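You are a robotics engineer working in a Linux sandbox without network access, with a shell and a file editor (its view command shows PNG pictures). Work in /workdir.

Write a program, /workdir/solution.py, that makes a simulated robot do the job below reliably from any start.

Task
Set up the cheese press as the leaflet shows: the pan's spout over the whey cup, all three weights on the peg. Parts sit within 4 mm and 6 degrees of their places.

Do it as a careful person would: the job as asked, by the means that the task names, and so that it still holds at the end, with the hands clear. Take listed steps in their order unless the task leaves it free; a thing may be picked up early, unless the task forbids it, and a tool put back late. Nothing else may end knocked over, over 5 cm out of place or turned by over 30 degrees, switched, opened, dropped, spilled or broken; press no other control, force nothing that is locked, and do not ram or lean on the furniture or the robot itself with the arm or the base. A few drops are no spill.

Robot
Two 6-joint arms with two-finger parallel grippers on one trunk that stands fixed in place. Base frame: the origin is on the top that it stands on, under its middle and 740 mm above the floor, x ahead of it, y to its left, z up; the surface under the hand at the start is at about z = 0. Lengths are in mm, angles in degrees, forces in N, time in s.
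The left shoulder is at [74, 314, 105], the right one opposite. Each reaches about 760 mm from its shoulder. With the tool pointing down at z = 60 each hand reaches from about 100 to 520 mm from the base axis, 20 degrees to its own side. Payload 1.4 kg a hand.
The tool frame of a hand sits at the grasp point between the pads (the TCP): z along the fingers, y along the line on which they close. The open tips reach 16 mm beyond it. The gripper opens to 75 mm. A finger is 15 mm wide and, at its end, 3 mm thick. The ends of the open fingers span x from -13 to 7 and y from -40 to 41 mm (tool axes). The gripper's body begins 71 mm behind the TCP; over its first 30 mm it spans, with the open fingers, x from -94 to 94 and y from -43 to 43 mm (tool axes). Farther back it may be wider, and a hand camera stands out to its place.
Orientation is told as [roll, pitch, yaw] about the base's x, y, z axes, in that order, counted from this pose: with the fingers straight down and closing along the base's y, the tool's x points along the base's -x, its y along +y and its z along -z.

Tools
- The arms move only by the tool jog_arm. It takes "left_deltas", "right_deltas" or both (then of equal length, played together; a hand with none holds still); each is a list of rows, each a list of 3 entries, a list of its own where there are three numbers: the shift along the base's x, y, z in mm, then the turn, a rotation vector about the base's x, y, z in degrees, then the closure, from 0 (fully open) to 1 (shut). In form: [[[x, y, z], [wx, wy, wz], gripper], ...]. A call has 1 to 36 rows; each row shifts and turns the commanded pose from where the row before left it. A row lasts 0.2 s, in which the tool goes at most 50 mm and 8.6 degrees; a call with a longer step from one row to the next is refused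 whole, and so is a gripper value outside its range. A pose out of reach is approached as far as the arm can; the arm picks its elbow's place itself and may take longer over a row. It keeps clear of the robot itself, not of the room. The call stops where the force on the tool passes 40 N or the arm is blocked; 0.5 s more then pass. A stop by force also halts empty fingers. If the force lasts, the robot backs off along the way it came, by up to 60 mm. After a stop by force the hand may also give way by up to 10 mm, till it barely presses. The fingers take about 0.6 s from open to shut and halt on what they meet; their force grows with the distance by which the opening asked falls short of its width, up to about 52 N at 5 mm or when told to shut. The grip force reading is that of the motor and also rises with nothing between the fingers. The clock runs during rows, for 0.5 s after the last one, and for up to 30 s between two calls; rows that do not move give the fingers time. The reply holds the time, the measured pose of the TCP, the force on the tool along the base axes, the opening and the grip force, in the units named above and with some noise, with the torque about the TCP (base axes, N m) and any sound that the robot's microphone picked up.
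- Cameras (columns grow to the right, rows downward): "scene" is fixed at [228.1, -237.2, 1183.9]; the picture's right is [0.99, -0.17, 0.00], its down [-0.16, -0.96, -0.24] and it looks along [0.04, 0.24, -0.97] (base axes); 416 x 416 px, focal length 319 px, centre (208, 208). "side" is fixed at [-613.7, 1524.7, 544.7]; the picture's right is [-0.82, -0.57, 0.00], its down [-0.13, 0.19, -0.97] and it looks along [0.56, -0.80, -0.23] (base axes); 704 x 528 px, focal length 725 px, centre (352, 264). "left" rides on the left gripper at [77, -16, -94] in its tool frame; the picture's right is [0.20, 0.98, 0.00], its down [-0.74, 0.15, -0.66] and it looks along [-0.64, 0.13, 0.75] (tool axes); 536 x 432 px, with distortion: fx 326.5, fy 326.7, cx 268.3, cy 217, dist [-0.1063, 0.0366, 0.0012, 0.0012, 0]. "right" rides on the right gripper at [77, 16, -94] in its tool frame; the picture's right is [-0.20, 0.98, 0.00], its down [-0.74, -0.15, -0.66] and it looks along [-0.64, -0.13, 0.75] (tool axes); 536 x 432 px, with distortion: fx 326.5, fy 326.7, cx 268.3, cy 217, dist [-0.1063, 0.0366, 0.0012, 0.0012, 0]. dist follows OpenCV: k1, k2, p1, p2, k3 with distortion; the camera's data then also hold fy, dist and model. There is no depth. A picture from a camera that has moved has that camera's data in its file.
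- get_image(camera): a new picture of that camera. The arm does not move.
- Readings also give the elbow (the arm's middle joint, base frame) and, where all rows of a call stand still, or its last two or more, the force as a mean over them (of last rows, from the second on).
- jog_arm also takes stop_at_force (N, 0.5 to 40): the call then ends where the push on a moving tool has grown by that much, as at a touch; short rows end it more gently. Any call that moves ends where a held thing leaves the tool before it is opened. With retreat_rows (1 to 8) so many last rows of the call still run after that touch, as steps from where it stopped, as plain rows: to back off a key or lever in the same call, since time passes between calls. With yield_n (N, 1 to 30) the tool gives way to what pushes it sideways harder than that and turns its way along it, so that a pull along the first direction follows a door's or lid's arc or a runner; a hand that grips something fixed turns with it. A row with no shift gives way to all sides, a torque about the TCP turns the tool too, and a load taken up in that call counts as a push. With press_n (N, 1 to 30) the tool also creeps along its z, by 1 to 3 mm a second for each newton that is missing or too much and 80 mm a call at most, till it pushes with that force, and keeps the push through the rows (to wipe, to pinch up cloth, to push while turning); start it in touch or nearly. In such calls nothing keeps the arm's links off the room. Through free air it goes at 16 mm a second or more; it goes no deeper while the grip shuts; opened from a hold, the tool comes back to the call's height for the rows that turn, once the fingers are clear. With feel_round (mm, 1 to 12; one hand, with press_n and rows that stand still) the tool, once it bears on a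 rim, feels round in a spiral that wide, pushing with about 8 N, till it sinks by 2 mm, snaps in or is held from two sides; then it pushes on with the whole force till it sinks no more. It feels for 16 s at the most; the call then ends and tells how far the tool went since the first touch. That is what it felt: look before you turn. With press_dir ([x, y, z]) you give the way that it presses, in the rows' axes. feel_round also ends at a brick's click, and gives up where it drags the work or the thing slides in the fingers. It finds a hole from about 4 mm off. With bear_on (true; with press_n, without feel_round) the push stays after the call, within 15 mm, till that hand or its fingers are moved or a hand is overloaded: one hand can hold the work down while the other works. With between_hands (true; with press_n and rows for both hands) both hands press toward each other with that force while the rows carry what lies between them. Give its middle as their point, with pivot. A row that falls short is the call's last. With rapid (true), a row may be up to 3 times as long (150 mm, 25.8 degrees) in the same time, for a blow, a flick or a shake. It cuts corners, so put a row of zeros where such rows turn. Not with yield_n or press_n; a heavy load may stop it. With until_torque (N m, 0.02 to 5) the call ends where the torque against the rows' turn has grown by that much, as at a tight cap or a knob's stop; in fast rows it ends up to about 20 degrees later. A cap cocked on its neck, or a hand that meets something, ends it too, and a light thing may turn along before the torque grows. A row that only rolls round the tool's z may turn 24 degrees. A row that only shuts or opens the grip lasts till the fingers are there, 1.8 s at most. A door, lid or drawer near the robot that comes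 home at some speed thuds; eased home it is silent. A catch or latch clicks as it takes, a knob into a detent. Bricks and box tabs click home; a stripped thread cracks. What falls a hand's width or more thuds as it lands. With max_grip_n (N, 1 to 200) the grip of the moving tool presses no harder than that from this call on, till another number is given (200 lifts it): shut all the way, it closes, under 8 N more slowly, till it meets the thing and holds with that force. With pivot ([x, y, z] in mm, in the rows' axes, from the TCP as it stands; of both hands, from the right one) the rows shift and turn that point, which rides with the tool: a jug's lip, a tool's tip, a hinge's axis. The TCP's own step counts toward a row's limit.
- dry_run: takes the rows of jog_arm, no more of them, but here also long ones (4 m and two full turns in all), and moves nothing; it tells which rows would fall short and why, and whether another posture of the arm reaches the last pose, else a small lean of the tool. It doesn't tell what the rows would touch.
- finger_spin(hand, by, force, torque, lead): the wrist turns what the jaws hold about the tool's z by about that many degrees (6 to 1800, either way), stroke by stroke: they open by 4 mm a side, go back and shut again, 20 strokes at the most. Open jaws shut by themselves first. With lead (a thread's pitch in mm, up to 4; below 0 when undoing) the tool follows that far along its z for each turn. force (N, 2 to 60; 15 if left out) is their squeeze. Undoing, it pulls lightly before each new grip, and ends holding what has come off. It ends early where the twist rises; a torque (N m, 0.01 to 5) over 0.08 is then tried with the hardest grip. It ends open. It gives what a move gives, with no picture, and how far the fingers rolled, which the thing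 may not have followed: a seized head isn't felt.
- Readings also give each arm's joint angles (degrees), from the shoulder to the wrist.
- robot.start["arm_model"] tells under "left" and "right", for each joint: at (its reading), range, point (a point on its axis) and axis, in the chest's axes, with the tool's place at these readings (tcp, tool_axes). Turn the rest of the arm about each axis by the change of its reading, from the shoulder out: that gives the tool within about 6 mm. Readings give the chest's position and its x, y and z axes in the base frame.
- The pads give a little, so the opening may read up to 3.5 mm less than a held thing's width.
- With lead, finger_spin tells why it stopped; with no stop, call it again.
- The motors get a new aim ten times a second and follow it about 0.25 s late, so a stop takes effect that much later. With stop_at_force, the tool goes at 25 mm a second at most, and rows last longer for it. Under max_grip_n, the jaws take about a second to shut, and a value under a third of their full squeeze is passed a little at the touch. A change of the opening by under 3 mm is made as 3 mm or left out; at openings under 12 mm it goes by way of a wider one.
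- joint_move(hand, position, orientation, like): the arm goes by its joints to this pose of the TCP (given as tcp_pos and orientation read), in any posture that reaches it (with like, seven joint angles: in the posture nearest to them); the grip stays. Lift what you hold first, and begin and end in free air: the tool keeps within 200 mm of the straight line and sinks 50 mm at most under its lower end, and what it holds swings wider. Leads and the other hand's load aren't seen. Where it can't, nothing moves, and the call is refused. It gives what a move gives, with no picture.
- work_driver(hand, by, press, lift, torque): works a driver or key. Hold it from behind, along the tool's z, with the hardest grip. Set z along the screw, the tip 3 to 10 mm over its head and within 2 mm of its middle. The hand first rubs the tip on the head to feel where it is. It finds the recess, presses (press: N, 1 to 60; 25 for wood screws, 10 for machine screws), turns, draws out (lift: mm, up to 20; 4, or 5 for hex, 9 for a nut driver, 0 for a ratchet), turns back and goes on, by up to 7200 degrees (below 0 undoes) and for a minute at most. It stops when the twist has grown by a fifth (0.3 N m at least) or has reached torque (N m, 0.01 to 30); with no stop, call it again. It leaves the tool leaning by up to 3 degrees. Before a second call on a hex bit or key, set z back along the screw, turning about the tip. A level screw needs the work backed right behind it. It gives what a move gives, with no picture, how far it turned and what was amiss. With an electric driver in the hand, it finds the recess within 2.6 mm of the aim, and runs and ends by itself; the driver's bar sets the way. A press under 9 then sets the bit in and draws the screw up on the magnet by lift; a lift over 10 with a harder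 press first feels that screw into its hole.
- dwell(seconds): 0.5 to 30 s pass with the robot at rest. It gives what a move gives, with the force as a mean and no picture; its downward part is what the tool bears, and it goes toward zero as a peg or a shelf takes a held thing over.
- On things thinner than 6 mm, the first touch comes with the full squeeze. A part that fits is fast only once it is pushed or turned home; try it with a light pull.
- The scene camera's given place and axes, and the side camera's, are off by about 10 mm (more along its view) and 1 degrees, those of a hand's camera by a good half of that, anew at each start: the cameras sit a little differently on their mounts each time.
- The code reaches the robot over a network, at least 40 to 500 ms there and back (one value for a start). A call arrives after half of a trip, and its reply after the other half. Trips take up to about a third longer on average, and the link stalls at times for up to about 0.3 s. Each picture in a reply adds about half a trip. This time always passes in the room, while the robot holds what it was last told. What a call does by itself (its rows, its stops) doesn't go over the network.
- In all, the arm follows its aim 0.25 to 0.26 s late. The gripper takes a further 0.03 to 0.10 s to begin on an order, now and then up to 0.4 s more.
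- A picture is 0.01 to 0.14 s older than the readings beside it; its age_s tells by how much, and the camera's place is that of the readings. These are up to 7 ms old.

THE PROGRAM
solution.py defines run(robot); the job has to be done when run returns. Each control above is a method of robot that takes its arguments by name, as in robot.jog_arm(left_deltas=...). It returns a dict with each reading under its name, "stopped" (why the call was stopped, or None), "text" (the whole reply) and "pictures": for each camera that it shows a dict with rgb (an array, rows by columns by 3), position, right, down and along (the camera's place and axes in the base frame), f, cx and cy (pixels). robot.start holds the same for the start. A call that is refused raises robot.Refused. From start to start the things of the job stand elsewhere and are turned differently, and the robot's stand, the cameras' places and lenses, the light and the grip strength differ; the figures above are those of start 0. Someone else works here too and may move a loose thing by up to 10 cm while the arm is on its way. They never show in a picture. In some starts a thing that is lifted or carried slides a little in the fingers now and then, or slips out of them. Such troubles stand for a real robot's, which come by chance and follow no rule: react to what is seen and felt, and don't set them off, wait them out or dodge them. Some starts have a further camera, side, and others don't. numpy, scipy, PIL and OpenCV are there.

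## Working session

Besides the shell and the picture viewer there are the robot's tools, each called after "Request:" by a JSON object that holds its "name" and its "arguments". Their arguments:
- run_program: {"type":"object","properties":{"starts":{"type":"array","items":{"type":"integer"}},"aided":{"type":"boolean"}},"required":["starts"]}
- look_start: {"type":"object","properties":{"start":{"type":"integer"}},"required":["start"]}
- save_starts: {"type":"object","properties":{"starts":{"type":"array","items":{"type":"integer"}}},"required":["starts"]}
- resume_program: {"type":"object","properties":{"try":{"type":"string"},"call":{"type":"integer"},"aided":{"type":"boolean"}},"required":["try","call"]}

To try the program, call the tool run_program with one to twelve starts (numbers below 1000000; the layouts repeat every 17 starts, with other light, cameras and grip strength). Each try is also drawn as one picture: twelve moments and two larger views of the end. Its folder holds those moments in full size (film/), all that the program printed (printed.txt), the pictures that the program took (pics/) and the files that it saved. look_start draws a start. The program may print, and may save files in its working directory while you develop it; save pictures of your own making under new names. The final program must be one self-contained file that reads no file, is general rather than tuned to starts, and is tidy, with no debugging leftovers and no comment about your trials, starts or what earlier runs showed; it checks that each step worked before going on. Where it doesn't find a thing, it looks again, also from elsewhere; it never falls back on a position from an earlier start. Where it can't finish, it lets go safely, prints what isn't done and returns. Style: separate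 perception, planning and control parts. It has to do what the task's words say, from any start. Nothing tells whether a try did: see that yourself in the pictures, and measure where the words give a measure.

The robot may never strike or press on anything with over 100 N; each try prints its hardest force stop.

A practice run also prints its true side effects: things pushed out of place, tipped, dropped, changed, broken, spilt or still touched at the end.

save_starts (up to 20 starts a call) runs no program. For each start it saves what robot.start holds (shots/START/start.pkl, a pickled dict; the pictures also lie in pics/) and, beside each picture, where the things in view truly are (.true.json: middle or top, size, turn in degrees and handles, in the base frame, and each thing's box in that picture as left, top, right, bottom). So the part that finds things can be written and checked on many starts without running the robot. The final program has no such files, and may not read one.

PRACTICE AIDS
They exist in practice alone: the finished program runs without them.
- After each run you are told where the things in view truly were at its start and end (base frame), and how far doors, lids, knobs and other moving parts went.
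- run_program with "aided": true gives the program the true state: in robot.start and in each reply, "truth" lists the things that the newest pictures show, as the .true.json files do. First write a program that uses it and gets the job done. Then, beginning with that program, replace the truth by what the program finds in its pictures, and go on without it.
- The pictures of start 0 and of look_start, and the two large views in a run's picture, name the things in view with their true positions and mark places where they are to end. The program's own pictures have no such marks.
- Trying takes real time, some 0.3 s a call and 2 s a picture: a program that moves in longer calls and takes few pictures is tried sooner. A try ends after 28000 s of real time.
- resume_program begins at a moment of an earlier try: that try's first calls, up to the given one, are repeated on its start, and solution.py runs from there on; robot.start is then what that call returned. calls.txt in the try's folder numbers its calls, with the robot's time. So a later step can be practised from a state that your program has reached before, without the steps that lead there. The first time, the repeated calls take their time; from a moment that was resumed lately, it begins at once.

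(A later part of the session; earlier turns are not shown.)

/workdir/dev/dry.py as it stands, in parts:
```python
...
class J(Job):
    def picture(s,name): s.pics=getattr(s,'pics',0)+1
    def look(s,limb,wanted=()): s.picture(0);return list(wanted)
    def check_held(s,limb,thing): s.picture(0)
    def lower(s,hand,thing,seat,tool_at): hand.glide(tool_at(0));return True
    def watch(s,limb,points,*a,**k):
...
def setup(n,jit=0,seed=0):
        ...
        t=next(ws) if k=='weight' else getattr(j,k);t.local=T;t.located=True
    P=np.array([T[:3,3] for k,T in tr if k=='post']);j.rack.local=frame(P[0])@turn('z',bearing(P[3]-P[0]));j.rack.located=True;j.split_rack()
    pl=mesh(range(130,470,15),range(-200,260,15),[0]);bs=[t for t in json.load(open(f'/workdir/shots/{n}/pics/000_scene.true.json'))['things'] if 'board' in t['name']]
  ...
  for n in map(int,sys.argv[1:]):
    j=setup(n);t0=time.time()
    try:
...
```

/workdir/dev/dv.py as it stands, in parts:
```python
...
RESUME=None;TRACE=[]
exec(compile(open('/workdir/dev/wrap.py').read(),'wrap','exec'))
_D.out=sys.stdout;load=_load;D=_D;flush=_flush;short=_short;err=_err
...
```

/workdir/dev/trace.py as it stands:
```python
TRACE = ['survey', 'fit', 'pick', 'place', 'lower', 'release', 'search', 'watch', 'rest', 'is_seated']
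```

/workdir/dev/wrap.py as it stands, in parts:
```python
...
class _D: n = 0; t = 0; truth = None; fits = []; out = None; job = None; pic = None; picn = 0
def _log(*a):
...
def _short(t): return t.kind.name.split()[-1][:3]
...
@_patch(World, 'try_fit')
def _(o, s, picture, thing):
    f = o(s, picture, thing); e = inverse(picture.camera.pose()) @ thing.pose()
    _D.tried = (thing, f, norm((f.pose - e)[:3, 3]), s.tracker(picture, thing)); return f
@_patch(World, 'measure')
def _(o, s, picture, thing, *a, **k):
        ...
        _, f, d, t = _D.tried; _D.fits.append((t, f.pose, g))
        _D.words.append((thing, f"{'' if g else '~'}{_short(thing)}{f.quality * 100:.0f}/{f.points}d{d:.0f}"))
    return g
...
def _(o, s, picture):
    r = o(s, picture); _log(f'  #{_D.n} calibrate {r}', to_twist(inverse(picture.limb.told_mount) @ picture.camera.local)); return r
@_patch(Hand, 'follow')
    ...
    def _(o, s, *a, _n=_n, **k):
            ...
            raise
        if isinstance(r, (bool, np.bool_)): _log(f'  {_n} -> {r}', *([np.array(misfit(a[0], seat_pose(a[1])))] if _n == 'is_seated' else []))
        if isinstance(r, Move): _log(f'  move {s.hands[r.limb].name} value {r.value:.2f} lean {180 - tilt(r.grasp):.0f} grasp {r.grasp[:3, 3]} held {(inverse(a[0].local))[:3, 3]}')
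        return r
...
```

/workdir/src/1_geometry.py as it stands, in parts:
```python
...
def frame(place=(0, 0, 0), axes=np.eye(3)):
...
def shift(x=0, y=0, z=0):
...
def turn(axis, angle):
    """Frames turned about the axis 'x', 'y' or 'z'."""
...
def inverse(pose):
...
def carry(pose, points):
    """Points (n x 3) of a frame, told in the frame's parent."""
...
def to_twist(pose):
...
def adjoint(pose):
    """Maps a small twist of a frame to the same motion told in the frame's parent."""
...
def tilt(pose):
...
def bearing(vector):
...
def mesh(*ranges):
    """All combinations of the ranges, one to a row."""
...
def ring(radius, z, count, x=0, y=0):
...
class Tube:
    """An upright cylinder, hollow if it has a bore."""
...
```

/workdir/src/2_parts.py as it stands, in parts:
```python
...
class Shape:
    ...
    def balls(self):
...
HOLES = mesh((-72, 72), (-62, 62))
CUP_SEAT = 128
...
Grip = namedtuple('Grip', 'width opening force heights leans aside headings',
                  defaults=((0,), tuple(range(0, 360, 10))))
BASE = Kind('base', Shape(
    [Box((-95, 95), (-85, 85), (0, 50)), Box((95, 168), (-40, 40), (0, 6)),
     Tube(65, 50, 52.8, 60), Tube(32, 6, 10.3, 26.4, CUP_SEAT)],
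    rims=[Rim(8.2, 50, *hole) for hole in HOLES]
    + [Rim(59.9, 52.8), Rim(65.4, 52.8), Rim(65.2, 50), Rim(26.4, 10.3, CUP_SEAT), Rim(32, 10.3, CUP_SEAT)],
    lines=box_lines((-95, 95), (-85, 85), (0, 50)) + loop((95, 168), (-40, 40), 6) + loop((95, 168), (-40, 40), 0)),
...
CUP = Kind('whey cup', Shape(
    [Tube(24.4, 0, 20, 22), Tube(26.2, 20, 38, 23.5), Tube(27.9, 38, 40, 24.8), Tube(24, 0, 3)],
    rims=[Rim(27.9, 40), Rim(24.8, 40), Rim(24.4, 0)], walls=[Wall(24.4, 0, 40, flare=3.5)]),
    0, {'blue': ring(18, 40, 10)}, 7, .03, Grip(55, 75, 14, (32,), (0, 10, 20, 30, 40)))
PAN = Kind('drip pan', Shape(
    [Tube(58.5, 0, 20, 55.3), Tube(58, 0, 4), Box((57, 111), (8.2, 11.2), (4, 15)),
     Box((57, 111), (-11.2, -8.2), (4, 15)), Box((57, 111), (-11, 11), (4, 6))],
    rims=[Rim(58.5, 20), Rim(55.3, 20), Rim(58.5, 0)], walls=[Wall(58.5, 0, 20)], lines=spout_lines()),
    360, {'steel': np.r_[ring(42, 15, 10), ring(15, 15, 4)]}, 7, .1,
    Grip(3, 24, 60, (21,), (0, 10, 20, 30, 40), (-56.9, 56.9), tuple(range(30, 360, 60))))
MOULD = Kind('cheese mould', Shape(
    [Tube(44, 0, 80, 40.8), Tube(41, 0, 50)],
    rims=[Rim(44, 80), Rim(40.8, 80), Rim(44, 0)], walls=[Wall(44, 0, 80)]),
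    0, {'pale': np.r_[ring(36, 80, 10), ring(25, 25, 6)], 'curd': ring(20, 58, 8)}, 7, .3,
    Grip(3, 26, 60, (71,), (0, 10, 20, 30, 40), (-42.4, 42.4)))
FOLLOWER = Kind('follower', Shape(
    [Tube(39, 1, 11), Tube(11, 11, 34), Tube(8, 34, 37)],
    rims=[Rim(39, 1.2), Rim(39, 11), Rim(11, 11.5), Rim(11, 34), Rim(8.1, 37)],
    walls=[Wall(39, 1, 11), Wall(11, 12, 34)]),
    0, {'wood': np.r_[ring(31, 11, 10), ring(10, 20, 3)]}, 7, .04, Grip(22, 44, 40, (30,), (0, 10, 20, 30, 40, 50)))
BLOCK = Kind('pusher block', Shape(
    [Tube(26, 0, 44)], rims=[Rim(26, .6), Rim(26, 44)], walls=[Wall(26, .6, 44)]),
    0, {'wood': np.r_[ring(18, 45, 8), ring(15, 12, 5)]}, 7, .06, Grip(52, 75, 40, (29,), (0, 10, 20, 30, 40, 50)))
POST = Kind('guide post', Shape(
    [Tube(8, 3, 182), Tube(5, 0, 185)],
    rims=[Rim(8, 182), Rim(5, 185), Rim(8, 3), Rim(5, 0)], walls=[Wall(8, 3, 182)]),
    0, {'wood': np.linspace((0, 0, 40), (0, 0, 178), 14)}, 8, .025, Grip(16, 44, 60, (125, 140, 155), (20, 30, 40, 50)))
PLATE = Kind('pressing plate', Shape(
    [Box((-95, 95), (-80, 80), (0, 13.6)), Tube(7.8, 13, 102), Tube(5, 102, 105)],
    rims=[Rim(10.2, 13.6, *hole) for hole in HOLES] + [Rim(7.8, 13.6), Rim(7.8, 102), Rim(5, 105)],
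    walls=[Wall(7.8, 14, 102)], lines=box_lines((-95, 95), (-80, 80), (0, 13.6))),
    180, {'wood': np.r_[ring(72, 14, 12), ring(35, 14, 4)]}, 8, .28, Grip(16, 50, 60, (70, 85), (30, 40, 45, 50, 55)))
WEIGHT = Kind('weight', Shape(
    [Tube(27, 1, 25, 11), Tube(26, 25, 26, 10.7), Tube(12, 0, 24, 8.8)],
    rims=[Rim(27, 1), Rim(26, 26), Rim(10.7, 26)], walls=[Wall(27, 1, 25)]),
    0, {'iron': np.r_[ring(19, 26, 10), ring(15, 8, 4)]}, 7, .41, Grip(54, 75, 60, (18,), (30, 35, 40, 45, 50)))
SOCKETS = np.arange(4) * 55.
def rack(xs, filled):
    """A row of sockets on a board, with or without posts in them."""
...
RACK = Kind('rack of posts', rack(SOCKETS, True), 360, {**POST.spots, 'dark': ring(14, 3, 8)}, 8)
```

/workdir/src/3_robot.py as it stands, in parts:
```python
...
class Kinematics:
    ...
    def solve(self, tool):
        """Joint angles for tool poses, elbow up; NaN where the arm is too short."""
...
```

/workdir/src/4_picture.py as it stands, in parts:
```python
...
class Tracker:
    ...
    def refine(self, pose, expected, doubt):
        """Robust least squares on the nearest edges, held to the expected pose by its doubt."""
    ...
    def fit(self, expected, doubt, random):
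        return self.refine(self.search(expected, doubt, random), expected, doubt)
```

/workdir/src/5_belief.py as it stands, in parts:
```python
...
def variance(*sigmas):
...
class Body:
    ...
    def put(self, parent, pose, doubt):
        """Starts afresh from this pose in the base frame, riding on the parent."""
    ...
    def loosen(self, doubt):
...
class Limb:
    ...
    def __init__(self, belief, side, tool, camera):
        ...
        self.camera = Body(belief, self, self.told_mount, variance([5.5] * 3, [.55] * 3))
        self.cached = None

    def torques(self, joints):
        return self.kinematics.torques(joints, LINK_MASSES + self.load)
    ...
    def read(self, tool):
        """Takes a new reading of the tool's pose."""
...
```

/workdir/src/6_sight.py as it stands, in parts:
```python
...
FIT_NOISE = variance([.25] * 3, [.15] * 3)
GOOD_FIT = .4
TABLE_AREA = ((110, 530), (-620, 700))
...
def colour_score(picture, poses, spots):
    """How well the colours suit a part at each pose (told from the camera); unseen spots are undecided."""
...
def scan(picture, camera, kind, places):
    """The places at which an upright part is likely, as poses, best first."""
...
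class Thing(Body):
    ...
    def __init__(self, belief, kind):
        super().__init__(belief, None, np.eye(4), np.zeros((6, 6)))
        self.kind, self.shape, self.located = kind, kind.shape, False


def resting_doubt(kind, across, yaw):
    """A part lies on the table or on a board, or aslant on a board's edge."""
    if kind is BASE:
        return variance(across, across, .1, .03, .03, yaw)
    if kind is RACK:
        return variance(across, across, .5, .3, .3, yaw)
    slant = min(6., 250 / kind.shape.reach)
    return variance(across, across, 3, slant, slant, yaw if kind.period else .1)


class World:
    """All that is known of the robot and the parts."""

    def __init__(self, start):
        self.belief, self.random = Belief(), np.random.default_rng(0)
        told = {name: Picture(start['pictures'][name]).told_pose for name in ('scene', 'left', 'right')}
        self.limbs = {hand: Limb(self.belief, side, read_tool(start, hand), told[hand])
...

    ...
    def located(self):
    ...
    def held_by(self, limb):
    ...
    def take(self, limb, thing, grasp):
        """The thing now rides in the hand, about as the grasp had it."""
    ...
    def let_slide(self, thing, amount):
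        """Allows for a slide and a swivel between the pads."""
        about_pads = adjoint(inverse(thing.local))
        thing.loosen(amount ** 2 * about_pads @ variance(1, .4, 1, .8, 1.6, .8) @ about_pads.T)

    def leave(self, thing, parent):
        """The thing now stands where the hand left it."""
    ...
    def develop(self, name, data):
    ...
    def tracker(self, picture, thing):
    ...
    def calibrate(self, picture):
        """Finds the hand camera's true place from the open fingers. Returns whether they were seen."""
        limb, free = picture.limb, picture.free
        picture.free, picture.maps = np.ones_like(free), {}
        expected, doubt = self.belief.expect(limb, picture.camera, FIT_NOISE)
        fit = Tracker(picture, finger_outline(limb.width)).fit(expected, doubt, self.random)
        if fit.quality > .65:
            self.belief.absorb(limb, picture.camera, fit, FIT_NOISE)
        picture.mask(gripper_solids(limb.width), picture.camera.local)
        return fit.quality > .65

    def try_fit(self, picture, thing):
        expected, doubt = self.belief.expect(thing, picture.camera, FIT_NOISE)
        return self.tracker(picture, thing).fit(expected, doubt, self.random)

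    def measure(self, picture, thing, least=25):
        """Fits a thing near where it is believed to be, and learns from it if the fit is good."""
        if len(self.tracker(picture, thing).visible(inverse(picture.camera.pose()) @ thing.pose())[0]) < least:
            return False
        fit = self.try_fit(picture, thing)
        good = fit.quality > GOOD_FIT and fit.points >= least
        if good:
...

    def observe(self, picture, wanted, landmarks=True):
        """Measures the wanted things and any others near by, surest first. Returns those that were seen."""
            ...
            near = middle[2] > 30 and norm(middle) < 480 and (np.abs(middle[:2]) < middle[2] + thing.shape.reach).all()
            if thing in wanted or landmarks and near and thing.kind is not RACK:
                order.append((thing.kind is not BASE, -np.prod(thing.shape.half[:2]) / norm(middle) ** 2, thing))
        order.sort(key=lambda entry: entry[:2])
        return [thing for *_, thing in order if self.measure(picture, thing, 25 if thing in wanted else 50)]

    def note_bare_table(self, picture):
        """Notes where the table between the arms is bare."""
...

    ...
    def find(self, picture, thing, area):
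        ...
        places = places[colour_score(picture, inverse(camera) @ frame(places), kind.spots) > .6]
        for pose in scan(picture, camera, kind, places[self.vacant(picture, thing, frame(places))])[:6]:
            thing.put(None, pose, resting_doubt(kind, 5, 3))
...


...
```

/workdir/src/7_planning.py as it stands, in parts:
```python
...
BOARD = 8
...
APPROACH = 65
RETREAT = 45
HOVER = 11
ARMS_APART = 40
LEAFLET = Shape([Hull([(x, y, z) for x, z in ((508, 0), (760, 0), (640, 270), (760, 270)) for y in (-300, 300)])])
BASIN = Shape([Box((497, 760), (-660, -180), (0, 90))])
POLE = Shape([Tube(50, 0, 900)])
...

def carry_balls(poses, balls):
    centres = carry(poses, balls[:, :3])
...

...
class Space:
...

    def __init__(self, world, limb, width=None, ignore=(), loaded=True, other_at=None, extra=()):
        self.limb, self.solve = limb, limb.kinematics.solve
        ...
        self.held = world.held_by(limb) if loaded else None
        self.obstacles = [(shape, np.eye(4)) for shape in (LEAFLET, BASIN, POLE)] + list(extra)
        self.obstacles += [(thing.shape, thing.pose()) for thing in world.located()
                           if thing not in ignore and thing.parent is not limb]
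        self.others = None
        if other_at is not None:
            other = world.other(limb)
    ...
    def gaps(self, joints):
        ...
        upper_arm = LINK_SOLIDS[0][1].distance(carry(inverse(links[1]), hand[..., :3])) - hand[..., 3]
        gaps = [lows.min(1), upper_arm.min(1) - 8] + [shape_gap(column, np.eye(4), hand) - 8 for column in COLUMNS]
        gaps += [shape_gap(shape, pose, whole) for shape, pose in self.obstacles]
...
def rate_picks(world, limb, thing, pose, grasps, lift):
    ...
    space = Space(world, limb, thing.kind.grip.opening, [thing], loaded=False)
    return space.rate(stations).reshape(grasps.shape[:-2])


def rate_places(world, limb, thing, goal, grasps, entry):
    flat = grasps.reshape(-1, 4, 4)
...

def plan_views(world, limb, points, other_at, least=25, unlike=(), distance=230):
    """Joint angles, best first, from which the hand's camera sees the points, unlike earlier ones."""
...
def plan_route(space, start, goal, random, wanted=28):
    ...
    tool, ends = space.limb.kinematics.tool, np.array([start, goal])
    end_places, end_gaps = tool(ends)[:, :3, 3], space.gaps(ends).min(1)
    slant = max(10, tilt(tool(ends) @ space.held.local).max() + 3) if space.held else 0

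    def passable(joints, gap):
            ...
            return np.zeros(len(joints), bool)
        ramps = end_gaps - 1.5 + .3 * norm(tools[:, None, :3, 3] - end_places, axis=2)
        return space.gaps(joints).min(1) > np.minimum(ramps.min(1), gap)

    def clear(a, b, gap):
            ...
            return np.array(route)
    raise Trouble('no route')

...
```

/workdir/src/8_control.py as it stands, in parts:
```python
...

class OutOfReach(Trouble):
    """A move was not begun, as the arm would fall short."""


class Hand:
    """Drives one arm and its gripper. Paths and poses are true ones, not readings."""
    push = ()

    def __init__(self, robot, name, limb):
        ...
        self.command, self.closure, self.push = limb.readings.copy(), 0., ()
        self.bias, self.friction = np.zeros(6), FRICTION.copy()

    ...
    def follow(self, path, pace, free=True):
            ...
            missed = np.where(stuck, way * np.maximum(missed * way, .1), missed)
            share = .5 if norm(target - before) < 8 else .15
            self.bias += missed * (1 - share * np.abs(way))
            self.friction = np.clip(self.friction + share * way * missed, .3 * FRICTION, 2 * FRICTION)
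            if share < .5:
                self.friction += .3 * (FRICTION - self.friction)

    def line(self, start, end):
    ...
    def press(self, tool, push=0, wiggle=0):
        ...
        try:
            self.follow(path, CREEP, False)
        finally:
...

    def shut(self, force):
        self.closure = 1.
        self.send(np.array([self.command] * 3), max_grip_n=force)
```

```bash
cd /workdir && cat > src/9_job.py <<'E'
# ======================================================================================
# The job
# ======================================================================================

# A seat lies on a parent. The entry is the height over it at which the part first may touch, and
# guides are (thing, height) whose axes the part has to meet there.
Seat = namedtuple('Seat', 'parent local entry guides', defaults=((),))
Step = namedtuple('Step', 'things seat')
TRIES = 9


class Missing(Trouble):
    """A thing isn't where it was thought to be."""

    def __init__(self, thing):
        super().__init__(f'the {thing.kind.name} was not in sight')
        self.thing = thing


def seat_pose(seat, height=0):
    """A pose over the seat. At the entry it is in line with the guides, wherever they truly stand."""
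    pose = seat.parent.pose() @ seat.local
    offsets = [carry(inverse(pose) @ thing.pose(), np.array([(0, 0, z)]))[0, :2] for thing, z in seat.guides]
    return pose @ shift(*np.mean(offsets or [(0, 0)], axis=0) * np.clip(1.5 * height / seat.entry, 0, 1), height)


def misfit(thing, seat):
    """How far a thing is from its seat: sideways, upward, and in degrees."""
    offset, period = inverse(seat_pose(seat)) @ thing.pose(), thing.kind.period
    yaw = (bearing(offset[:3, 0]) + period / 2) % period - period / 2 if period else 0
    return norm(offset[:2, 3]), offset[2, 3], np.hypot(tilt(offset), yaw)


def is_seated(thing, seat):
    across, above, angle = misfit(thing, seat)
    return across < 3.5 and abs(above) < 3.5 and angle < 4


class Job:
    def __init__(self, robot):
        self.robot, self.world = robot, World(robot.start)
        self.hands = {limb: Hand(robot, name, limb) for name, limb in self.world.limbs.items()}
        add = self.world.add
        self.base, self.plate, self.mould, self.pan, self.follower, self.cup, self.rack, self.block = (
            add(kind) for kind in (BASE, PLATE, MOULD, PAN, FOLLOWER, CUP, RACK, BLOCK))
        self.weights, self.posts = [add(WEIGHT) for _ in range(3)], []
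        self.todo, self.done = [], {}

    def leaflet(self):
        """The steps in their order. The holes that lie farthest from the rack are filled first."""
        base, rack_place = self.base, self.rack.pose()[:3, 3]
        shoulder = min((limb.kinematics.shoulder for limb in self.hands), key=lambda place: norm(place - rack_place))
        holes = sorted(shift(*HOLES.T, 20), key=lambda hole: -norm((base.pose() @ hole)[:3, 3] - shoulder))
        posts = sorted(self.posts, key=lambda post: norm(post.pose()[:3, 3] - shoulder))
        weights = sorted(self.weights, key=lambda weight: -weight.pose()[0, 3])
        return [(self.cup, Seat(base, shift(CUP_SEAT, 0, 6), 5)),
                (self.pan, Seat(base, shift(z=50), 4)),
                (self.mould, Seat(base, shift(z=56), 14, [(self.pan, 10)])),
                (self.follower, Seat(base, shift(z=111), 25, [(self.mould, 70)])),
                (self.block, Seat(base, shift(z=123), 25, [(self.follower, 35)])),
                *[(post, Seat(base, hole, 30)) for post, hole in zip(posts, holes)],
                (self.plate, Seat(base, shift(z=168), 37, [(post, 180) for post in posts])),
                *[(weight, Seat(base, shift(z=z), 273 - z, [(self.plate, 100)]))
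                  for weight, z in zip(weights, (182, 208, 234))]]

    # ---------------------------------------------------------------- moving about

    def route(self, limb, joints, wanted=28):
        space = Space(self.world, limb, other_at=self.world.other(limb).joints())
        if norm(joints - limb.joints()) > 1:
            path = plan_route(space, limb.joints(), joints, self.world.random, wanted)
            self.hands[limb].follow(path[1:], LADEN if space.held else FAST)

    def travel(self, limb, tool):
        """Takes a hand to a pose by a clear route; the other arm makes way if it must."""
        joints, other = limb.kinematics.solve(tool), self.world.other(limb)
        if np.isnan(joints).any():
            raise OutOfReach('the pose is too far')
        if Space(self.world, limb, other_at=other.joints()).gaps(joints[None])[0, -1] < 15:
            self.rest(other)
        try:
            self.route(limb, joints)
        except OutOfReach:
            self.rest(other)
            self.route(limb, joints)

    def rest(self, limb, swings=(20, 50, 85, 125)):
        """Takes an arm out of the way, to the first of the swings at which it is clear of everything."""
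        self.route(limb, plan_rest(self.world, limb, swings))

    def unfold(self):
        """Lifts both hands straight off the table and swings them back, out of the scene camera's view."""
        for limb, hand in self.hands.items():
            tool = limb.pose()
            swing = bearing(tool[:3, 3] - limb.kinematics.shoulder)
            lean = turn('z', swing) @ turn('y', -16) @ turn('z', -swing)
            rise = hand.line(tool, frame((*tool[:2, 3], max(tool[2, 3], 185)), (lean @ tool)[:3, :3]))
            swings = swing * limb.kinematics.side, PARKED
            hand.follow(np.r_[rise[1:], [beside_shoulder(limb, s, 210, 215, 25) for s in swings]], FAST)

    # ---------------------------------------------------------------- looking

    def picture(self, name):
        return self.world.develop(name, self.robot.get_image(camera=name)['pictures'][name])

    def look(self, limb, wanted=()):
        """Takes a picture with a hand and measures what it shows. Returns the things that were seen."""
        return self.world.observe(self.picture(self.hands[limb].name), wanted)

    def watch(self, limb, points, other_at=None, least=25, **options):
        """Brings a hand's camera to where it sees the points. Returns whether it got there."""
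        other_at = self.world.other(limb).joints() if other_at is None else other_at
        for joints in plan_views(self.world, limb, points, other_at, least, **options)[:3]:
            try:
                self.route(limb, joints, least + 3)
            except OutOfReach:
                continue
            self.hands[limb].open(OPENING)
            return True
        return False

    def survey(self):
        """Finds all parts, and learns from the base where the arms truly are."""
        self.unfold()
        overview = self.picture('scene')
        for thing in self.world.things:
            self.world.find(overview, thing, TABLE_AREA)
        self.world.note_bare_table(overview)
        for limb in self.hands:
            self.world.calibrate(self.picture(self.hands[limb].name))
        for limb in self.hands:
            self.learn_arm(limb)
        self.find_missing()
        self.rack.shape = rack(SOCKETS, False)
        for x in SOCKETS:
            post = self.world.add(POST)
            post.put(self.rack, self.rack.pose() @ shift(x), variance(.5, .5, .3, 1.5, 1.5, .1))
            post.located = True
            self.posts.append(post)
        self.todo = self.leaflet()

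    def learn_arm(self, limb):
        """Looks at the base from several sides."""
        visited, seen = [], 0
        while seen < 3 and len(visited) < 8:
            if not self.base.located:
                self.search(self.base)
            self.watch(limb, carry(self.base.pose(), ring(100, 50, 16)), least=45, unlike=visited, distance=280)
            visited.append(limb.joints())
            picture = self.picture(self.hands[limb].name)
            self.world.calibrate(picture)
            seen += self.base in self.world.observe(picture, [self.base])
            self.base.located = len(visited) - seen not in (2, 4)
        self.rest(limb)

    def find_missing(self):
        for thing in self.world.things:
            if not thing.located:
                self.search(thing)

    def search(self, thing):
        """Looks for a thing from above the table, then with the hands: near its last place first."""
        world, last = self.world, thing.last_place
        for limb in self.hands:
            self.rest(limb, (PARKED, 85, 50))
        overview = self.picture('scene')
        world.review(overview, set(world.located()) - set(self.done) - {self.rack, *self.posts})
        if last is not None and world.find(overview, thing, around(last, 130)):
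            return
        if world.find(overview, thing, TABLE_AREA):
            return
        centres = list(mesh((220, 420), range(-520, 600, 210)))
        if last is not None:
            centres = [last, last] + sorted(centres, key=lambda centre: norm(centre - last))
        visited = []
        for centre in centres:
            limbs = [limb for limb in self.hands if not world.held_by(limb)]
            limb = min(limbs, key=lambda limb: norm(limb.kinematics.shoulder[:2] - centre))
            if self.watch(limb, ring(100, 20, 12, *centre), least=35, unlike=visited[-1:], distance=320):
                visited.append(limb.joints())
                picture = self.picture(self.hands[limb].name)
                world.observe(picture, ())
                if world.find(picture, thing, around(centre, 150)):
                    return
        raise NotFound(f'the {thing.kind.name} was not found')

    # ---------------------------------------------------------------- picking up

    def pick(self, thing, seat):
        """Grips a thing and lifts it. Returns the move that the grasp was chosen for."""
        world, grip, move = self.world, thing.kind.grip, None
        across, above, _ = misfit(thing, seat)
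        lift = max(38, seat.entry + HOVER - above) if across < 20 else 38
        for _ in range(4):
            last, move = move, plan_move(world, thing, lift, seat_pose(seat), seat.entry, move and move.limb)
            limb, hand = move.limb, self.hands[move.limb]
            ready = thing.pose() @ move.grasp @ shift(z=-APPROACH)
            off = to_twist(inverse(ready) @ limb.pose())
            if last and norm(off[:3]) < 14 and norm(off[3:]) < 12:
                break
            hand.open(grip.opening)
            self.travel(limb, ready)
            self.expect(limb, thing)
        try:
            self.grip(hand, thing, move.grasp)
        except Trouble:
            thing.spoilt.append(thing.pose() @ move.grasp)
            hand.open(grip.opening)
            hand.glide(limb.pose() @ shift(z=-np.clip(APPROACH + (inverse(ready) @ limb.pose())[2, 3] - APPROACH, 5, APPROACH)))
            raise
        world.take(limb, thing, move.grasp)
        hand.settle(shift(z=lift) @ limb.pose(), across=6, along=6, tries=2)
        self.expect(limb, thing)
        return move

    def grip(self, hand, thing, grasp):
        grip = thing.kind.grip
        hand.settle(thing.pose() @ grasp @ shift(z=-32), across=2.5, along=3, tries=2)
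        self.expect(hand.limb, thing)
        hand.settle(thing.pose() @ grasp, across=1.6, along=1.6, tries=4)
        hand.shut(grip.force)
        if not hand.holds(grip.width):
            raise Trouble(f'the fingers shut to {hand.limb.width:.0f} mm on the {thing.kind.name}')

    def expect(self, limb, thing):
        if thing not in self.look(limb, [thing]):
            raise Missing(thing)

    # ---------------------------------------------------------------- putting down

    def place(self, thing, seat):
        """Carries the held thing over its seat, lines it up by sight, and lowers it. Leaves it gripped."""
        limb, hover = thing.parent, seat.entry + HOVER
        hand, turned = self.hands[limb], plan_placing(self.world, thing, seat_pose(seat), seat.entry)

        def tool_at(height):
            return seat_pose(seat, height) @ turned @ inverse(thing.local)

        standoff = max(hover + 4, 68 - seat_pose(seat)[2, 3])
        self.travel(limb, tool_at(standoff))
        sweep = np.array([tool_at(standoff), tool_at(0), tool_at(0) @ shift(z=-RETREAT)])
        if not self.watch(self.world.other(limb), points_at_stake(thing, seat), limb.kinematics.solve(sweep)):
            self.rest(self.world.other(limb))
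        for _ in range(3):
            for round_ in range(4):
                self.check(thing, seat)
                if round_ and norm(hand.miss(tool_at(hover), thing.local[:3, 3])[:2]) < 2.5:
                    break
                hand.settle(tool_at(hover), thing.local[:3, 3], 2, 3, 2)
            try:
                hand.settle(tool_at(seat.entry + 3.5), thing.local[:3, 3], 1.1, 2.5, 6)
                if self.lower(hand, thing, seat, tool_at):
                    return
            except (Missing, OutOfReach):
                hand.press(tool_at(standoff))
                raise
            hand.press(tool_at(hover))
        raise Trouble(f'the {thing.kind.name} would not go in')

    def check(self, thing, seat):
        """Both hands look at the held thing and at what it goes on."""
        supports = [support for support, _ in seat.guides] + [self.base] * (seat.parent is self.base)
        seen = set()
        for limb in (thing.parent, self.world.other(thing.parent)):
            seen.update(self.look(limb, [thing] + supports))
        if thing not in seen:
            raise Missing(thing)
        if supports and not seen.intersection(supports):
            raise Missing(self.base)

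    def lower(self, hand, thing, seat, tool_at):
        """Lowers the thing in steps, pushing a little where it sticks. Returns whether it is seen to sit."""
        for _ in range(3):
            above, push = misfit(thing, seat)[1], 0
            while above > 1.5 and push < 12:
                step = 6 if push or above > seat.entry - 10 or above < 12 else min(20, above - 6)
                hand.press(tool_at(max(above - step, -.5)), push, 1.5 * (push > 3))
                before, above = above, misfit(thing, seat)[1]
                push = push + 3 if before - above < 1.5 else 0
            if push:
                hand.press(hand.limb.pose())
            self.check(thing, seat)
            across, above, _ = misfit(thing, seat)
            if push >= 12 or above < 2.5 and (across < 1.7 or not seat.guides):
                break
            if above < 2.5:
                hand.press(tool_at(4))
                hand.press(tool_at(3))
        return is_seated(thing, seat)

    def release(self, thing, parent):
        """Lets go without a jerk, draws back along the fingers, and looks at the thing."""
        limb = thing.parent
        hand = self.hands[limb]
        hand.unload()
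        self.world.leave(thing, parent)
        hand.open(release_width(thing.kind))
        hand.glide(limb.pose() @ shift(z=-RETREAT))
        wanted = [thing] + [parent] * (parent is self.base)
        if thing not in self.look(limb, wanted) + self.look(self.world.other(limb), wanted):
            self.watch(limb, carry(thing.pose(), thing.shape.balls()[:, :3] * (1.2, 1.2, 1)))
            self.expect(limb, thing)

    def set_aside(self, thing):
        """Puts the held thing down where it can stand, to be gripped anew."""
        if thing.kind is POST:
            free = [x for x in SOCKETS if all(misfit(post, Seat(self.rack, shift(x), 24))[0] > 20
                                              for post in self.posts if post is not thing)]
            seat = Seat(self.rack, shift(free[0]), 24)
        else:
            seat = Seat(self.world.table, plan_stopover(self.world, thing), BOARD)
        self.place(thing, seat)
        self.release(thing, self.rack if thing.kind is POST else None)

    # ---------------------------------------------------------------- the steps

    def fit(self, thing, seat):
        """Brings one part to its seat from wherever it is, and sees that it sits there."""
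        setbacks, trouble = 0, None
        for _ in range(TRIES):
            try:
                if trouble:
                    last, trouble = trouble, None
                    self.recover(last)
                self.find_missing()
                move = None
                if not thing.held:
                    move, setbacks = self.pick(thing, seat), 0
                if setbacks >= 2:
                    self.set_aside(thing)
                elif move and norm(move.goal - seat_pose(seat)) > 25:
                    self.place(thing, Seat(self.world.table, move.goal, move.entry))
                    self.release(thing, None)
                else:
                    self.place(thing, seat)
                    self.release(thing, seat.parent)
                    if is_seated(thing, seat):
                        return
            except NotFound:
                raise
            except Trouble as error:
                trouble, setbacks = error, setbacks + 1
        raise Trouble(f'the {thing.kind.name} is not in its place' + (f': {trouble}' if trouble else ''))

    def recover(self, trouble):
        """Brings the belief up to date after something has gone amiss."""
        for limb, hand in self.hands.items():
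            thing = self.world.held_by(limb)
            if thing:
                hand.wait()
                if not hand.holds(thing.kind.grip.width):
                    self.world.lose(thing)
                    hand.open(thing.kind.grip.opening)
                elif isinstance(trouble, Missing) and trouble.thing is thing:
                    self.world.let_slide(thing, 8)
        if isinstance(trouble, Missing) and not trouble.thing.held:
            self.world.lose(trouble.thing)

    def assemble(self):
        while self.todo:
            thing, seat = self.todo[0]
            self.fit(thing, seat)
            self.done[thing] = self.todo.pop(0)[1]

    def withdraw(self):
        for limb in self.hands:
            self.rest(limb)


def run(robot):
    job = Job(robot)
    job.survey()
    job.assemble()
    job.withdraw()
E
python3 - <<'E'
def sub(f,*pairs):
    s=open(f).read()
    for a,b in pairs:
        assert a in s,(f,a)
        s=s.replace(a,b)
    open(f,'w').write(s)
sub('src/9_job.py',("Step = namedtuple('Step', 'things seat')\n",""),
("hand.glide(limb.pose() @ shift(z=-np.clip(APPROACH + (inverse(ready) @ limb.pose())[2, 3] - APPROACH, 5, APPROACH)))","hand.glide(limb.pose() @ shift(z=-(inverse(ready) @ limb.pose())[2, 3]))"),
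("def misfit(thing, seat):",'''def points_at_stake(thing, seat):
    """Points round a thing's foot as it hovers over its seat, and round what it has to meet."""
    radius = norm(thing.shape.half[:2]) * .75
    points = [carry(seat_pose(seat), ring(radius, seat.entry + z, 10)) for z in (1, HOVER + 8)]
    points += [carry(guide.pose(), ring(12, z - 40, 4)) for guide, z in seat.guides if guide.kind is POST]
    return np.concatenate(points)


def misfit(thing, seat):'''),
("def seat_pose(",'''class NotFound(Trouble):
    """A thing is nowhere to be seen."""


def seat_pose('''))
sub('src/2_parts.py',("Tube(58, 0, 4), Box((57, 111), (8.2, 11.2), (4, 15))","Tube(58, 0, 6), Box((57, 111), (8.2, 11.2), (4, 15))"),("Grip(3, 24, 60, (21,)","Grip(3, 24, 60, (24,)"),("Tube(41, 0, 50)]","Tube(41, 0, 55)]"),
("[Tube(26, 0, 44)]","[Tube(26, 0, 44.5)]"))
sub('src/4_picture.py',('''        return self.refine(self.search(expected, doubt, random), expected, doubt)
''','''        """The best of a few searches; the wider the doubt, the more of them."""
        count = 1 + 2 * (np.trace(doubt[:3, :3]) > 15 ** 2)
        fits = [self.refine(self.search(expected, doubt, random), expected, doubt) for _ in range(count)]
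        return max(fits, key=lambda fit: fit.quality * np.sqrt(fit.points))
'''))
sub('src/6_sight.py',('''        self.kind, self.shape, self.located = kind, kind.shape, False
''','''        self.kind, self.shape, self.located = kind, kind.shape, False
        self.last_place, self.refuted, self.spoilt = None, [], []

    @property
    def held(self):
        return isinstance(self.parent, Limb)

    def slide(self, amount):
        """The doubt that a slide and a swivel between the pads bring."""
        about_pads = adjoint(inverse(self.local))
        return amount ** 2 * about_pads @ variance(1, .4, 1, .8, 1.6, .8) @ about_pads.T

    def stray(self):
        """How far the thing may have strayed unseen and yet be near."""
        if self.held:
            return self.slide(5)
        return variance(2.5, 2.5, 2, 2, 2, 3) if self.parent else resting_doubt(self.kind, 10, 8)
'''),
('''        """Allows for a slide and a swivel between the pads."""
        about_pads = adjoint(inverse(thing.local))
        thing.loosen(amount ** 2 * about_pads @ variance(1, .4, 1, .8, 1.6, .8) @ about_pads.T)
''','''        thing.loosen(thing.slide(amount))

    def lose(self, thing):
        """The thing has left the hand, or isn't where it was thought to stand."""
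        thing.last_place = thing.pose()[:2, 3]
        if thing.held:
            thing.parent.load = ()
        elif not thing.parent:
            thing.refuted.append(thing.last_place)
        thing.put(None, thing.pose(), np.zeros((6, 6)))
        thing.located = False
'''),
('''    def try_fit(self, picture, thing):
        expected, doubt = self.belief.expect(thing, picture.camera, FIT_NOISE)
''','''    def try_fit(self, picture, thing, stray=0):
        expected, doubt = self.belief.expect(thing, picture.camera, FIT_NOISE + stray)
'''),
('''    def measure(self, picture, thing, least=25):
        """Fits a thing near where it is believed to be, and learns from it if the fit is good."""
''','''    def measure(self, picture, thing, wanted):
        """Fits a thing near where it is believed to be, and learns from it if the fit is good."""
        least = 25 if wanted else 50
'''),
('''        fit = self.try_fit(picture, thing)
        good =''','''        if wanted:
            thing.loosen(thing.stray() * (.04 if thing.held else .003))
        fit = self.try_fit(picture, thing)
        if wanted and fit.quality < .7 and fit.points >= 45:
            wide = self.try_fit(picture, thing, thing.stray())
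            if wide.quality > max(fit.quality + .12, GOOD_FIT + .05) and wide.points > .7 * fit.points:
                thing.loosen(thing.stray())
                fit = wide
        good ='''),
("self.measure(picture, thing, 25 if thing in wanted else 50)]","self.measure(picture, thing, thing in wanted)]"),
("def observe(self, picture, wanted, landmarks=True):","def observe(self, picture, wanted):"),("thing in wanted or landmarks and near","thing in wanted or near"),
('''        """Finds the hand camera's true place from the open fingers. Returns whether they were seen."""
        limb, free = picture.limb, picture.free
''','''        """Finds the hand camera's true place from the open fingers, if that is still to do."""
        limb, free = picture.limb, picture.free
        if limb.calibrated:
            return
'''),
('''        if fit.quality > .65:
''','''        limb.calibrated = fit.quality > .65
        if limb.calibrated:
'''),("        return fit.quality > .65\n",""),
('''    def note_bare_table(''','''    def review(self, picture, things):
        """Looks round for those of the things that are plainly gone from their places."""
        for thing in (thing for thing in self.things if thing in things and not thing.held):
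            fit = self.try_fit(picture, thing)
            if fit.points >= 25 and fit.quality * colour_score(picture, fit.pose, thing.kind.spots) < .15:
                pose = thing.pose()
                if not self.find(picture, thing, around(pose[:2, 3], 130)):
                    thing.put(None, pose, resting_doubt(thing.kind, 4, 4))
                    thing.located = True

    def note_bare_table('''),
('''        for pose in scan(''','''        for place in thing.refuted[-2:] * (picture.limb is None):
            places = places[norm(places[:, :2] - place, axis=1) > 12]
        for pose in scan('''),
('''class World:''','''def around(place, reach):
    return [(middle - reach, middle + reach) for middle in place]


class World:'''))
sub('src/5_belief.py',("        self.cached = None\n\n    def torques","        self.calibrated, self.cached = False, None\n\n    def torques"))
sub('src/7_planning.py',('''def carry_balls(''','''class OutOfReach(Trouble):
    """A move was not begun, as the arm would not get there."""


def carry_balls('''),("raise Trouble('no route')","raise OutOfReach('no route')"),("ARMS_APART = 40\n","ARMS_APART = 40\nPARKED = 125\n"),
("other_at=None, extra=()):","other_at=None):"),(" + list(extra)",""),
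("        self.others = None\n","        self.floor = max([2 * thing.shape.half[2] + BOARD for thing in world.things if not thing.located], default=0)\n        self.others = None\n"),
("gaps = [lows.min(1), upper_arm","gaps = [lows.min(1) - self.floor, upper_arm"),
("space.gaps(ends).min(1)\n","space.gaps(ends)\n    end_gaps = np.minimum(end_gaps, np.maximum(end_gaps.min(1, keepdims=True), 4))\n"),
('''        ramps = end_gaps - 1.5 + .3 * norm(tools[:, None, :3, 3] - end_places, axis=2)
        return space.gaps(joints).min(1) > np.minimum(ramps.min(1), gap)
''','''        ramps = end_gaps - 1.5 + .3 * norm(tools[:, None, :3, 3] - end_places, axis=2, keepdims=True)
        return (space.gaps(joints) > np.minimum(ramps.min(1), gap)).all(1)
'''),
('''    return space.rate(stations).reshape(grasps.shape[:-2])


def rate_places''','''    values = space.rate(stations)
    for tool in thing.spoilt:
        values -= 1.5 * np.exp(-(norm((tools - tool) * (60, 60, 60, 1), axis=(1, 2)) / 40) ** 2)
    return values.reshape(grasps.shape[:-2])


def rate_places'''),
('''def plan_views(''','''def plan_stopover(world, thing):
    """Where on the bare table the held thing is best put down."""
    turns = turn('z', np.arange(0, 360, thing.kind.period or 10)) @ inverse(thing.local)
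    stops = stopovers(world, thing)
    if not stops:
        raise Trouble(f'no room to put the {thing.kind.name} down')
    return max(stops, key=lambda stop: rate_places(world, thing.parent, thing, stop, turns, BOARD).max())


def plan_rest(world, limb, swings):
    """Joint angles beside the shoulder at which the arm is clear, with any load upright."""
    space, poses = Space(world, limb, other_at=world.other(limb).joints()), []
    for swing in swings:
        tool = limb.kinematics.tool(beside_shoulder(limb, swing, 210, 215, 25))
        if space.held:
            grasp = inverse(space.held.local)
            heading = bearing(tool[:3, 1]) - bearing(grasp[:3, 1])
            tool = turn('z', heading) @ grasp
            tool[:3, 3] = limb.kinematics.tool(beside_shoulder(limb, swing, 300, 110 + grasp[2, 3] / 2, 25))[:3, 3]
            tool[2, 3] += grasp[2, 3] / 2
        poses.append(tool)
    values = space.rate(np.array(poses)[None], 10, 50) - .1 * np.arange(len(poses))
    if not np.isfinite(values.max()):
        raise OutOfReach('no place to rest')
    return space.solve(poses[values.argmax()])


def plan_views('''))
sub('src/8_control.py',('''class OutOfReach(Trouble):
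    """A move was not begun, as the arm would fall short."""


''',''),("    push = ()\n",""),
('''    def shut(self, force):
        self.closure = 1.
''','''    def wait(self):
        self.send(np.array([self.command] * 4))

    def holds(self, width):
        """Whether the shut fingers stand as far apart as a thing of this width keeps them."""
        return max(width - 5, 1.2) < self.limb.width < width + 4

    def unload(self):
        """Stops bearing the load, so that the hand stays put when it opens."""
        tool = self.limb.pose()
        self.limb.load, self.bias = (), (self.bias + self.empty_bias) / 2
        self.glide(tool, free=False)

    def shut(self, force):
        self.closure, self.empty_bias = 1., self.bias.copy()
'''),("self.bias, self.friction = np.zeros(6), FRICTION.copy()","self.bias, self.empty_bias, self.friction = np.zeros(6), np.zeros(6), FRICTION.copy()"),
('''            share = .5 if norm(target - before) < 8 else .15
            self.bias += missed * (1 - share * np.abs(way))
            self.friction = np.clip(self.friction + share * way * missed, .3 * FRICTION, 2 * FRICTION)
            if share < .5:
                self.friction += .3 * (FRICTION - self.friction)
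''','''            self.bias += .4 * missed
            self.friction = np.clip(.9 * self.friction + .1 * FRICTION + .25 * way * missed, .2 * FRICTION, 2 * FRICTION)
'''),
("self.follow(path, CREEP, False)","self.follow(path, SLOW if tool[2, 3] > self.limb.pose()[2, 3] + 20 else CREEP, False)"))
sub('dev/wrap.py',("    f = o(s, picture, thing); e =","    f = o(s, picture, thing, *a); e ="),("def _(o, s, picture, thing):\n    f = o","def _(o, s, picture, thing, *a):\n    f = o"),
("    _D.tried = (thing, f, norm((f.pose - e)[:3, 3]), s.tracker(picture, thing)); return f","""    if a and _D.tried and not (f.quality > max(_D.tried[1].quality + .12, GOOD_FIT + .05) and f.points > .7 * _D.tried[1].points): return f
    _D.wide = f'W{_D.tried[1].quality * 100:.0f}>' if a and _D.tried else ''
    _D.tried = (thing, f, norm((f.pose - e)[:3, 3]), s.tracker(picture, thing)); return f"""),
("{_short(thing)}{f.quality * 100:.0f}/","{_short(thing)}{_D.wide}{f.quality * 100:.0f}/"),
("    r = o(s, picture); _log(f'  #{_D.n} calibrate {r}'","    if picture.limb.calibrated: return\n    r = o(s, picture); _log(f'  #{_D.n} calibrate {picture.limb.calibrated}'"),
(", *([np.array(misfit(a[0], seat_pose(a[1])))] if _n == 'is_seated' else []))",")\n        if _n in ('lower', 'fit'): _log(f'  {_n} misfit', np.array(misfit(*a[-3 if _n == 'lower' else 0:][:2])))"),
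("        if isinstance(r, (bool, np.bool_)): _log","        if isinstance(r, (bool, np.bool_)) and not r: _log"),
("if isinstance(r, Move): _log(f'  move {s.hands[r.limb].name}","if isinstance(r, Move): _log(f'  move {s.hands[r.limb].name} goal {r.goal[:3, 3]}"))
sub('dev/dry.py',("    def check_held(s,limb,thing): s.picture(0)\n",""),("    def look(s,limb,wanted=()): s.picture(0);return list(wanted)\n","    def look(s,limb,wanted=()): s.picture(0);return list(wanted)\n    def recover(s,t): s.line.append(f'<{t} {[f.name for f in traceback.extract_tb(t.__traceback__)][1:3]}>');Job.recover(s,t)\n"),
("j.rack.located=True;j.split_rack()","j.rack.located=True;j.rack.shape=rack(SOCKETS,False)\n    for x in SOCKETS: p=W.add(POST);p.put(j.rack,j.rack.pose()@shift(x),np.eye(6));p.located=True;j.posts.append(p)\n    j.todo=j.leaflet()"),
("j=setup(n);","j=setup(n%17,2.5*(n>16),n);"))
E
echo "TRACE = ['survey', 'fit', 'pick', 'place', 'lower', 'release', 'search', 'watch', 'rest', 'recover', 'set_aside', 'learn_arm', 'withdraw']" > dev/trace.py
(python3 dev/dry.py 20 22 24 > tmp/d1.txt 2>&1 & python3 dev/dry.py 25 33 17 > tmp/d2.txt 2>&1; wait); cat tmp/d1.txt tmp/d2.txt | cut -c1-600
```

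```text
20 cpu39 sim607 calls244 cup:r10/0.4* cup:l20/2.1 pan:l20/1.5 mou:r10/0.8* mou:l10/2.5 fol:r50/2.0 blo:r50/0.9 pos:l40/2.2 pos:l50/2.2 [389] pos:l50/2.3 pos:l40/2.3 pla:l40/2.0 wei:l40/1.2 wei:l40/1.8 wei:l35/1.5
22 cpu31 sim524 calls210 cup:r40/1.1 [blind] pan:l40/1.5 mou:l40/2.3 fol:r50/1.9 blo:r50/1.2 pos:l40/2.2 pos:l40/2.2 [381] pos:l50/2.2 pos:l40/2.3 pla:l40/2.2 wei:l40/1.3 wei:l40/1.8 wei:l40/1.2
24 cpu30 sim555 calls211 cup:r10/1.9 pan:l40/1.7 mou:r20/2.4 fol:r30/2.3 blo:r30/1.7 pos:l30/2.2 pos:l30/2.2 pos:l40/2.2 [414] pos:l30/2.3 pla:l40/2.2 wei:l40/1.0 wei:l40/1.6 wei:l40/1.7
25 cpu22 sim587 calls230 cup:r0/0.4* cup:l0/2.1 [416] pan:r30/1.5 mou:l40/2.3 fol:r40/2.3 blo:r40/1.6 pos:l40/2.2 pos:l50/2.2 pos:l50/2.3 pos:l50/2.3 pla:l40/1.7 wei:l45/1.3 wei:l45/1.8 wei:l40/1.5
33 cpu34 sim541 calls210 [384] cup:r20/2.3 [458] pan:l20/1.6 mou:r30/2.4 fol:r40/2.2 blo:r30/1.5 [blind] pos:l30/2.2 pos:l40/2.2 pos:l50/2.2 pos:l40/2.3 pla:l40/1.9 wei:l40/1.4 wei:l40/1.6 wei:l45/0.8
17 cpu40 sim558 calls223 cup:r30/1.7 <the pose is too far ['place', 'travel']> <the pose is too far ['place', 'travel']> cup:l10/2.3 pan:r20/1.8 [408] mou:r30/2.4 fol:r30/2.3 [blind] blo:r30/1.6 [blind] pos:l30/2.2 pos:l40/2.2 pos:l50/2.2 pos:l30/2.2 pla:l40/2.3 wei:l45/1.2 wei:l45/1.3 wei:l40/-0.1
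```

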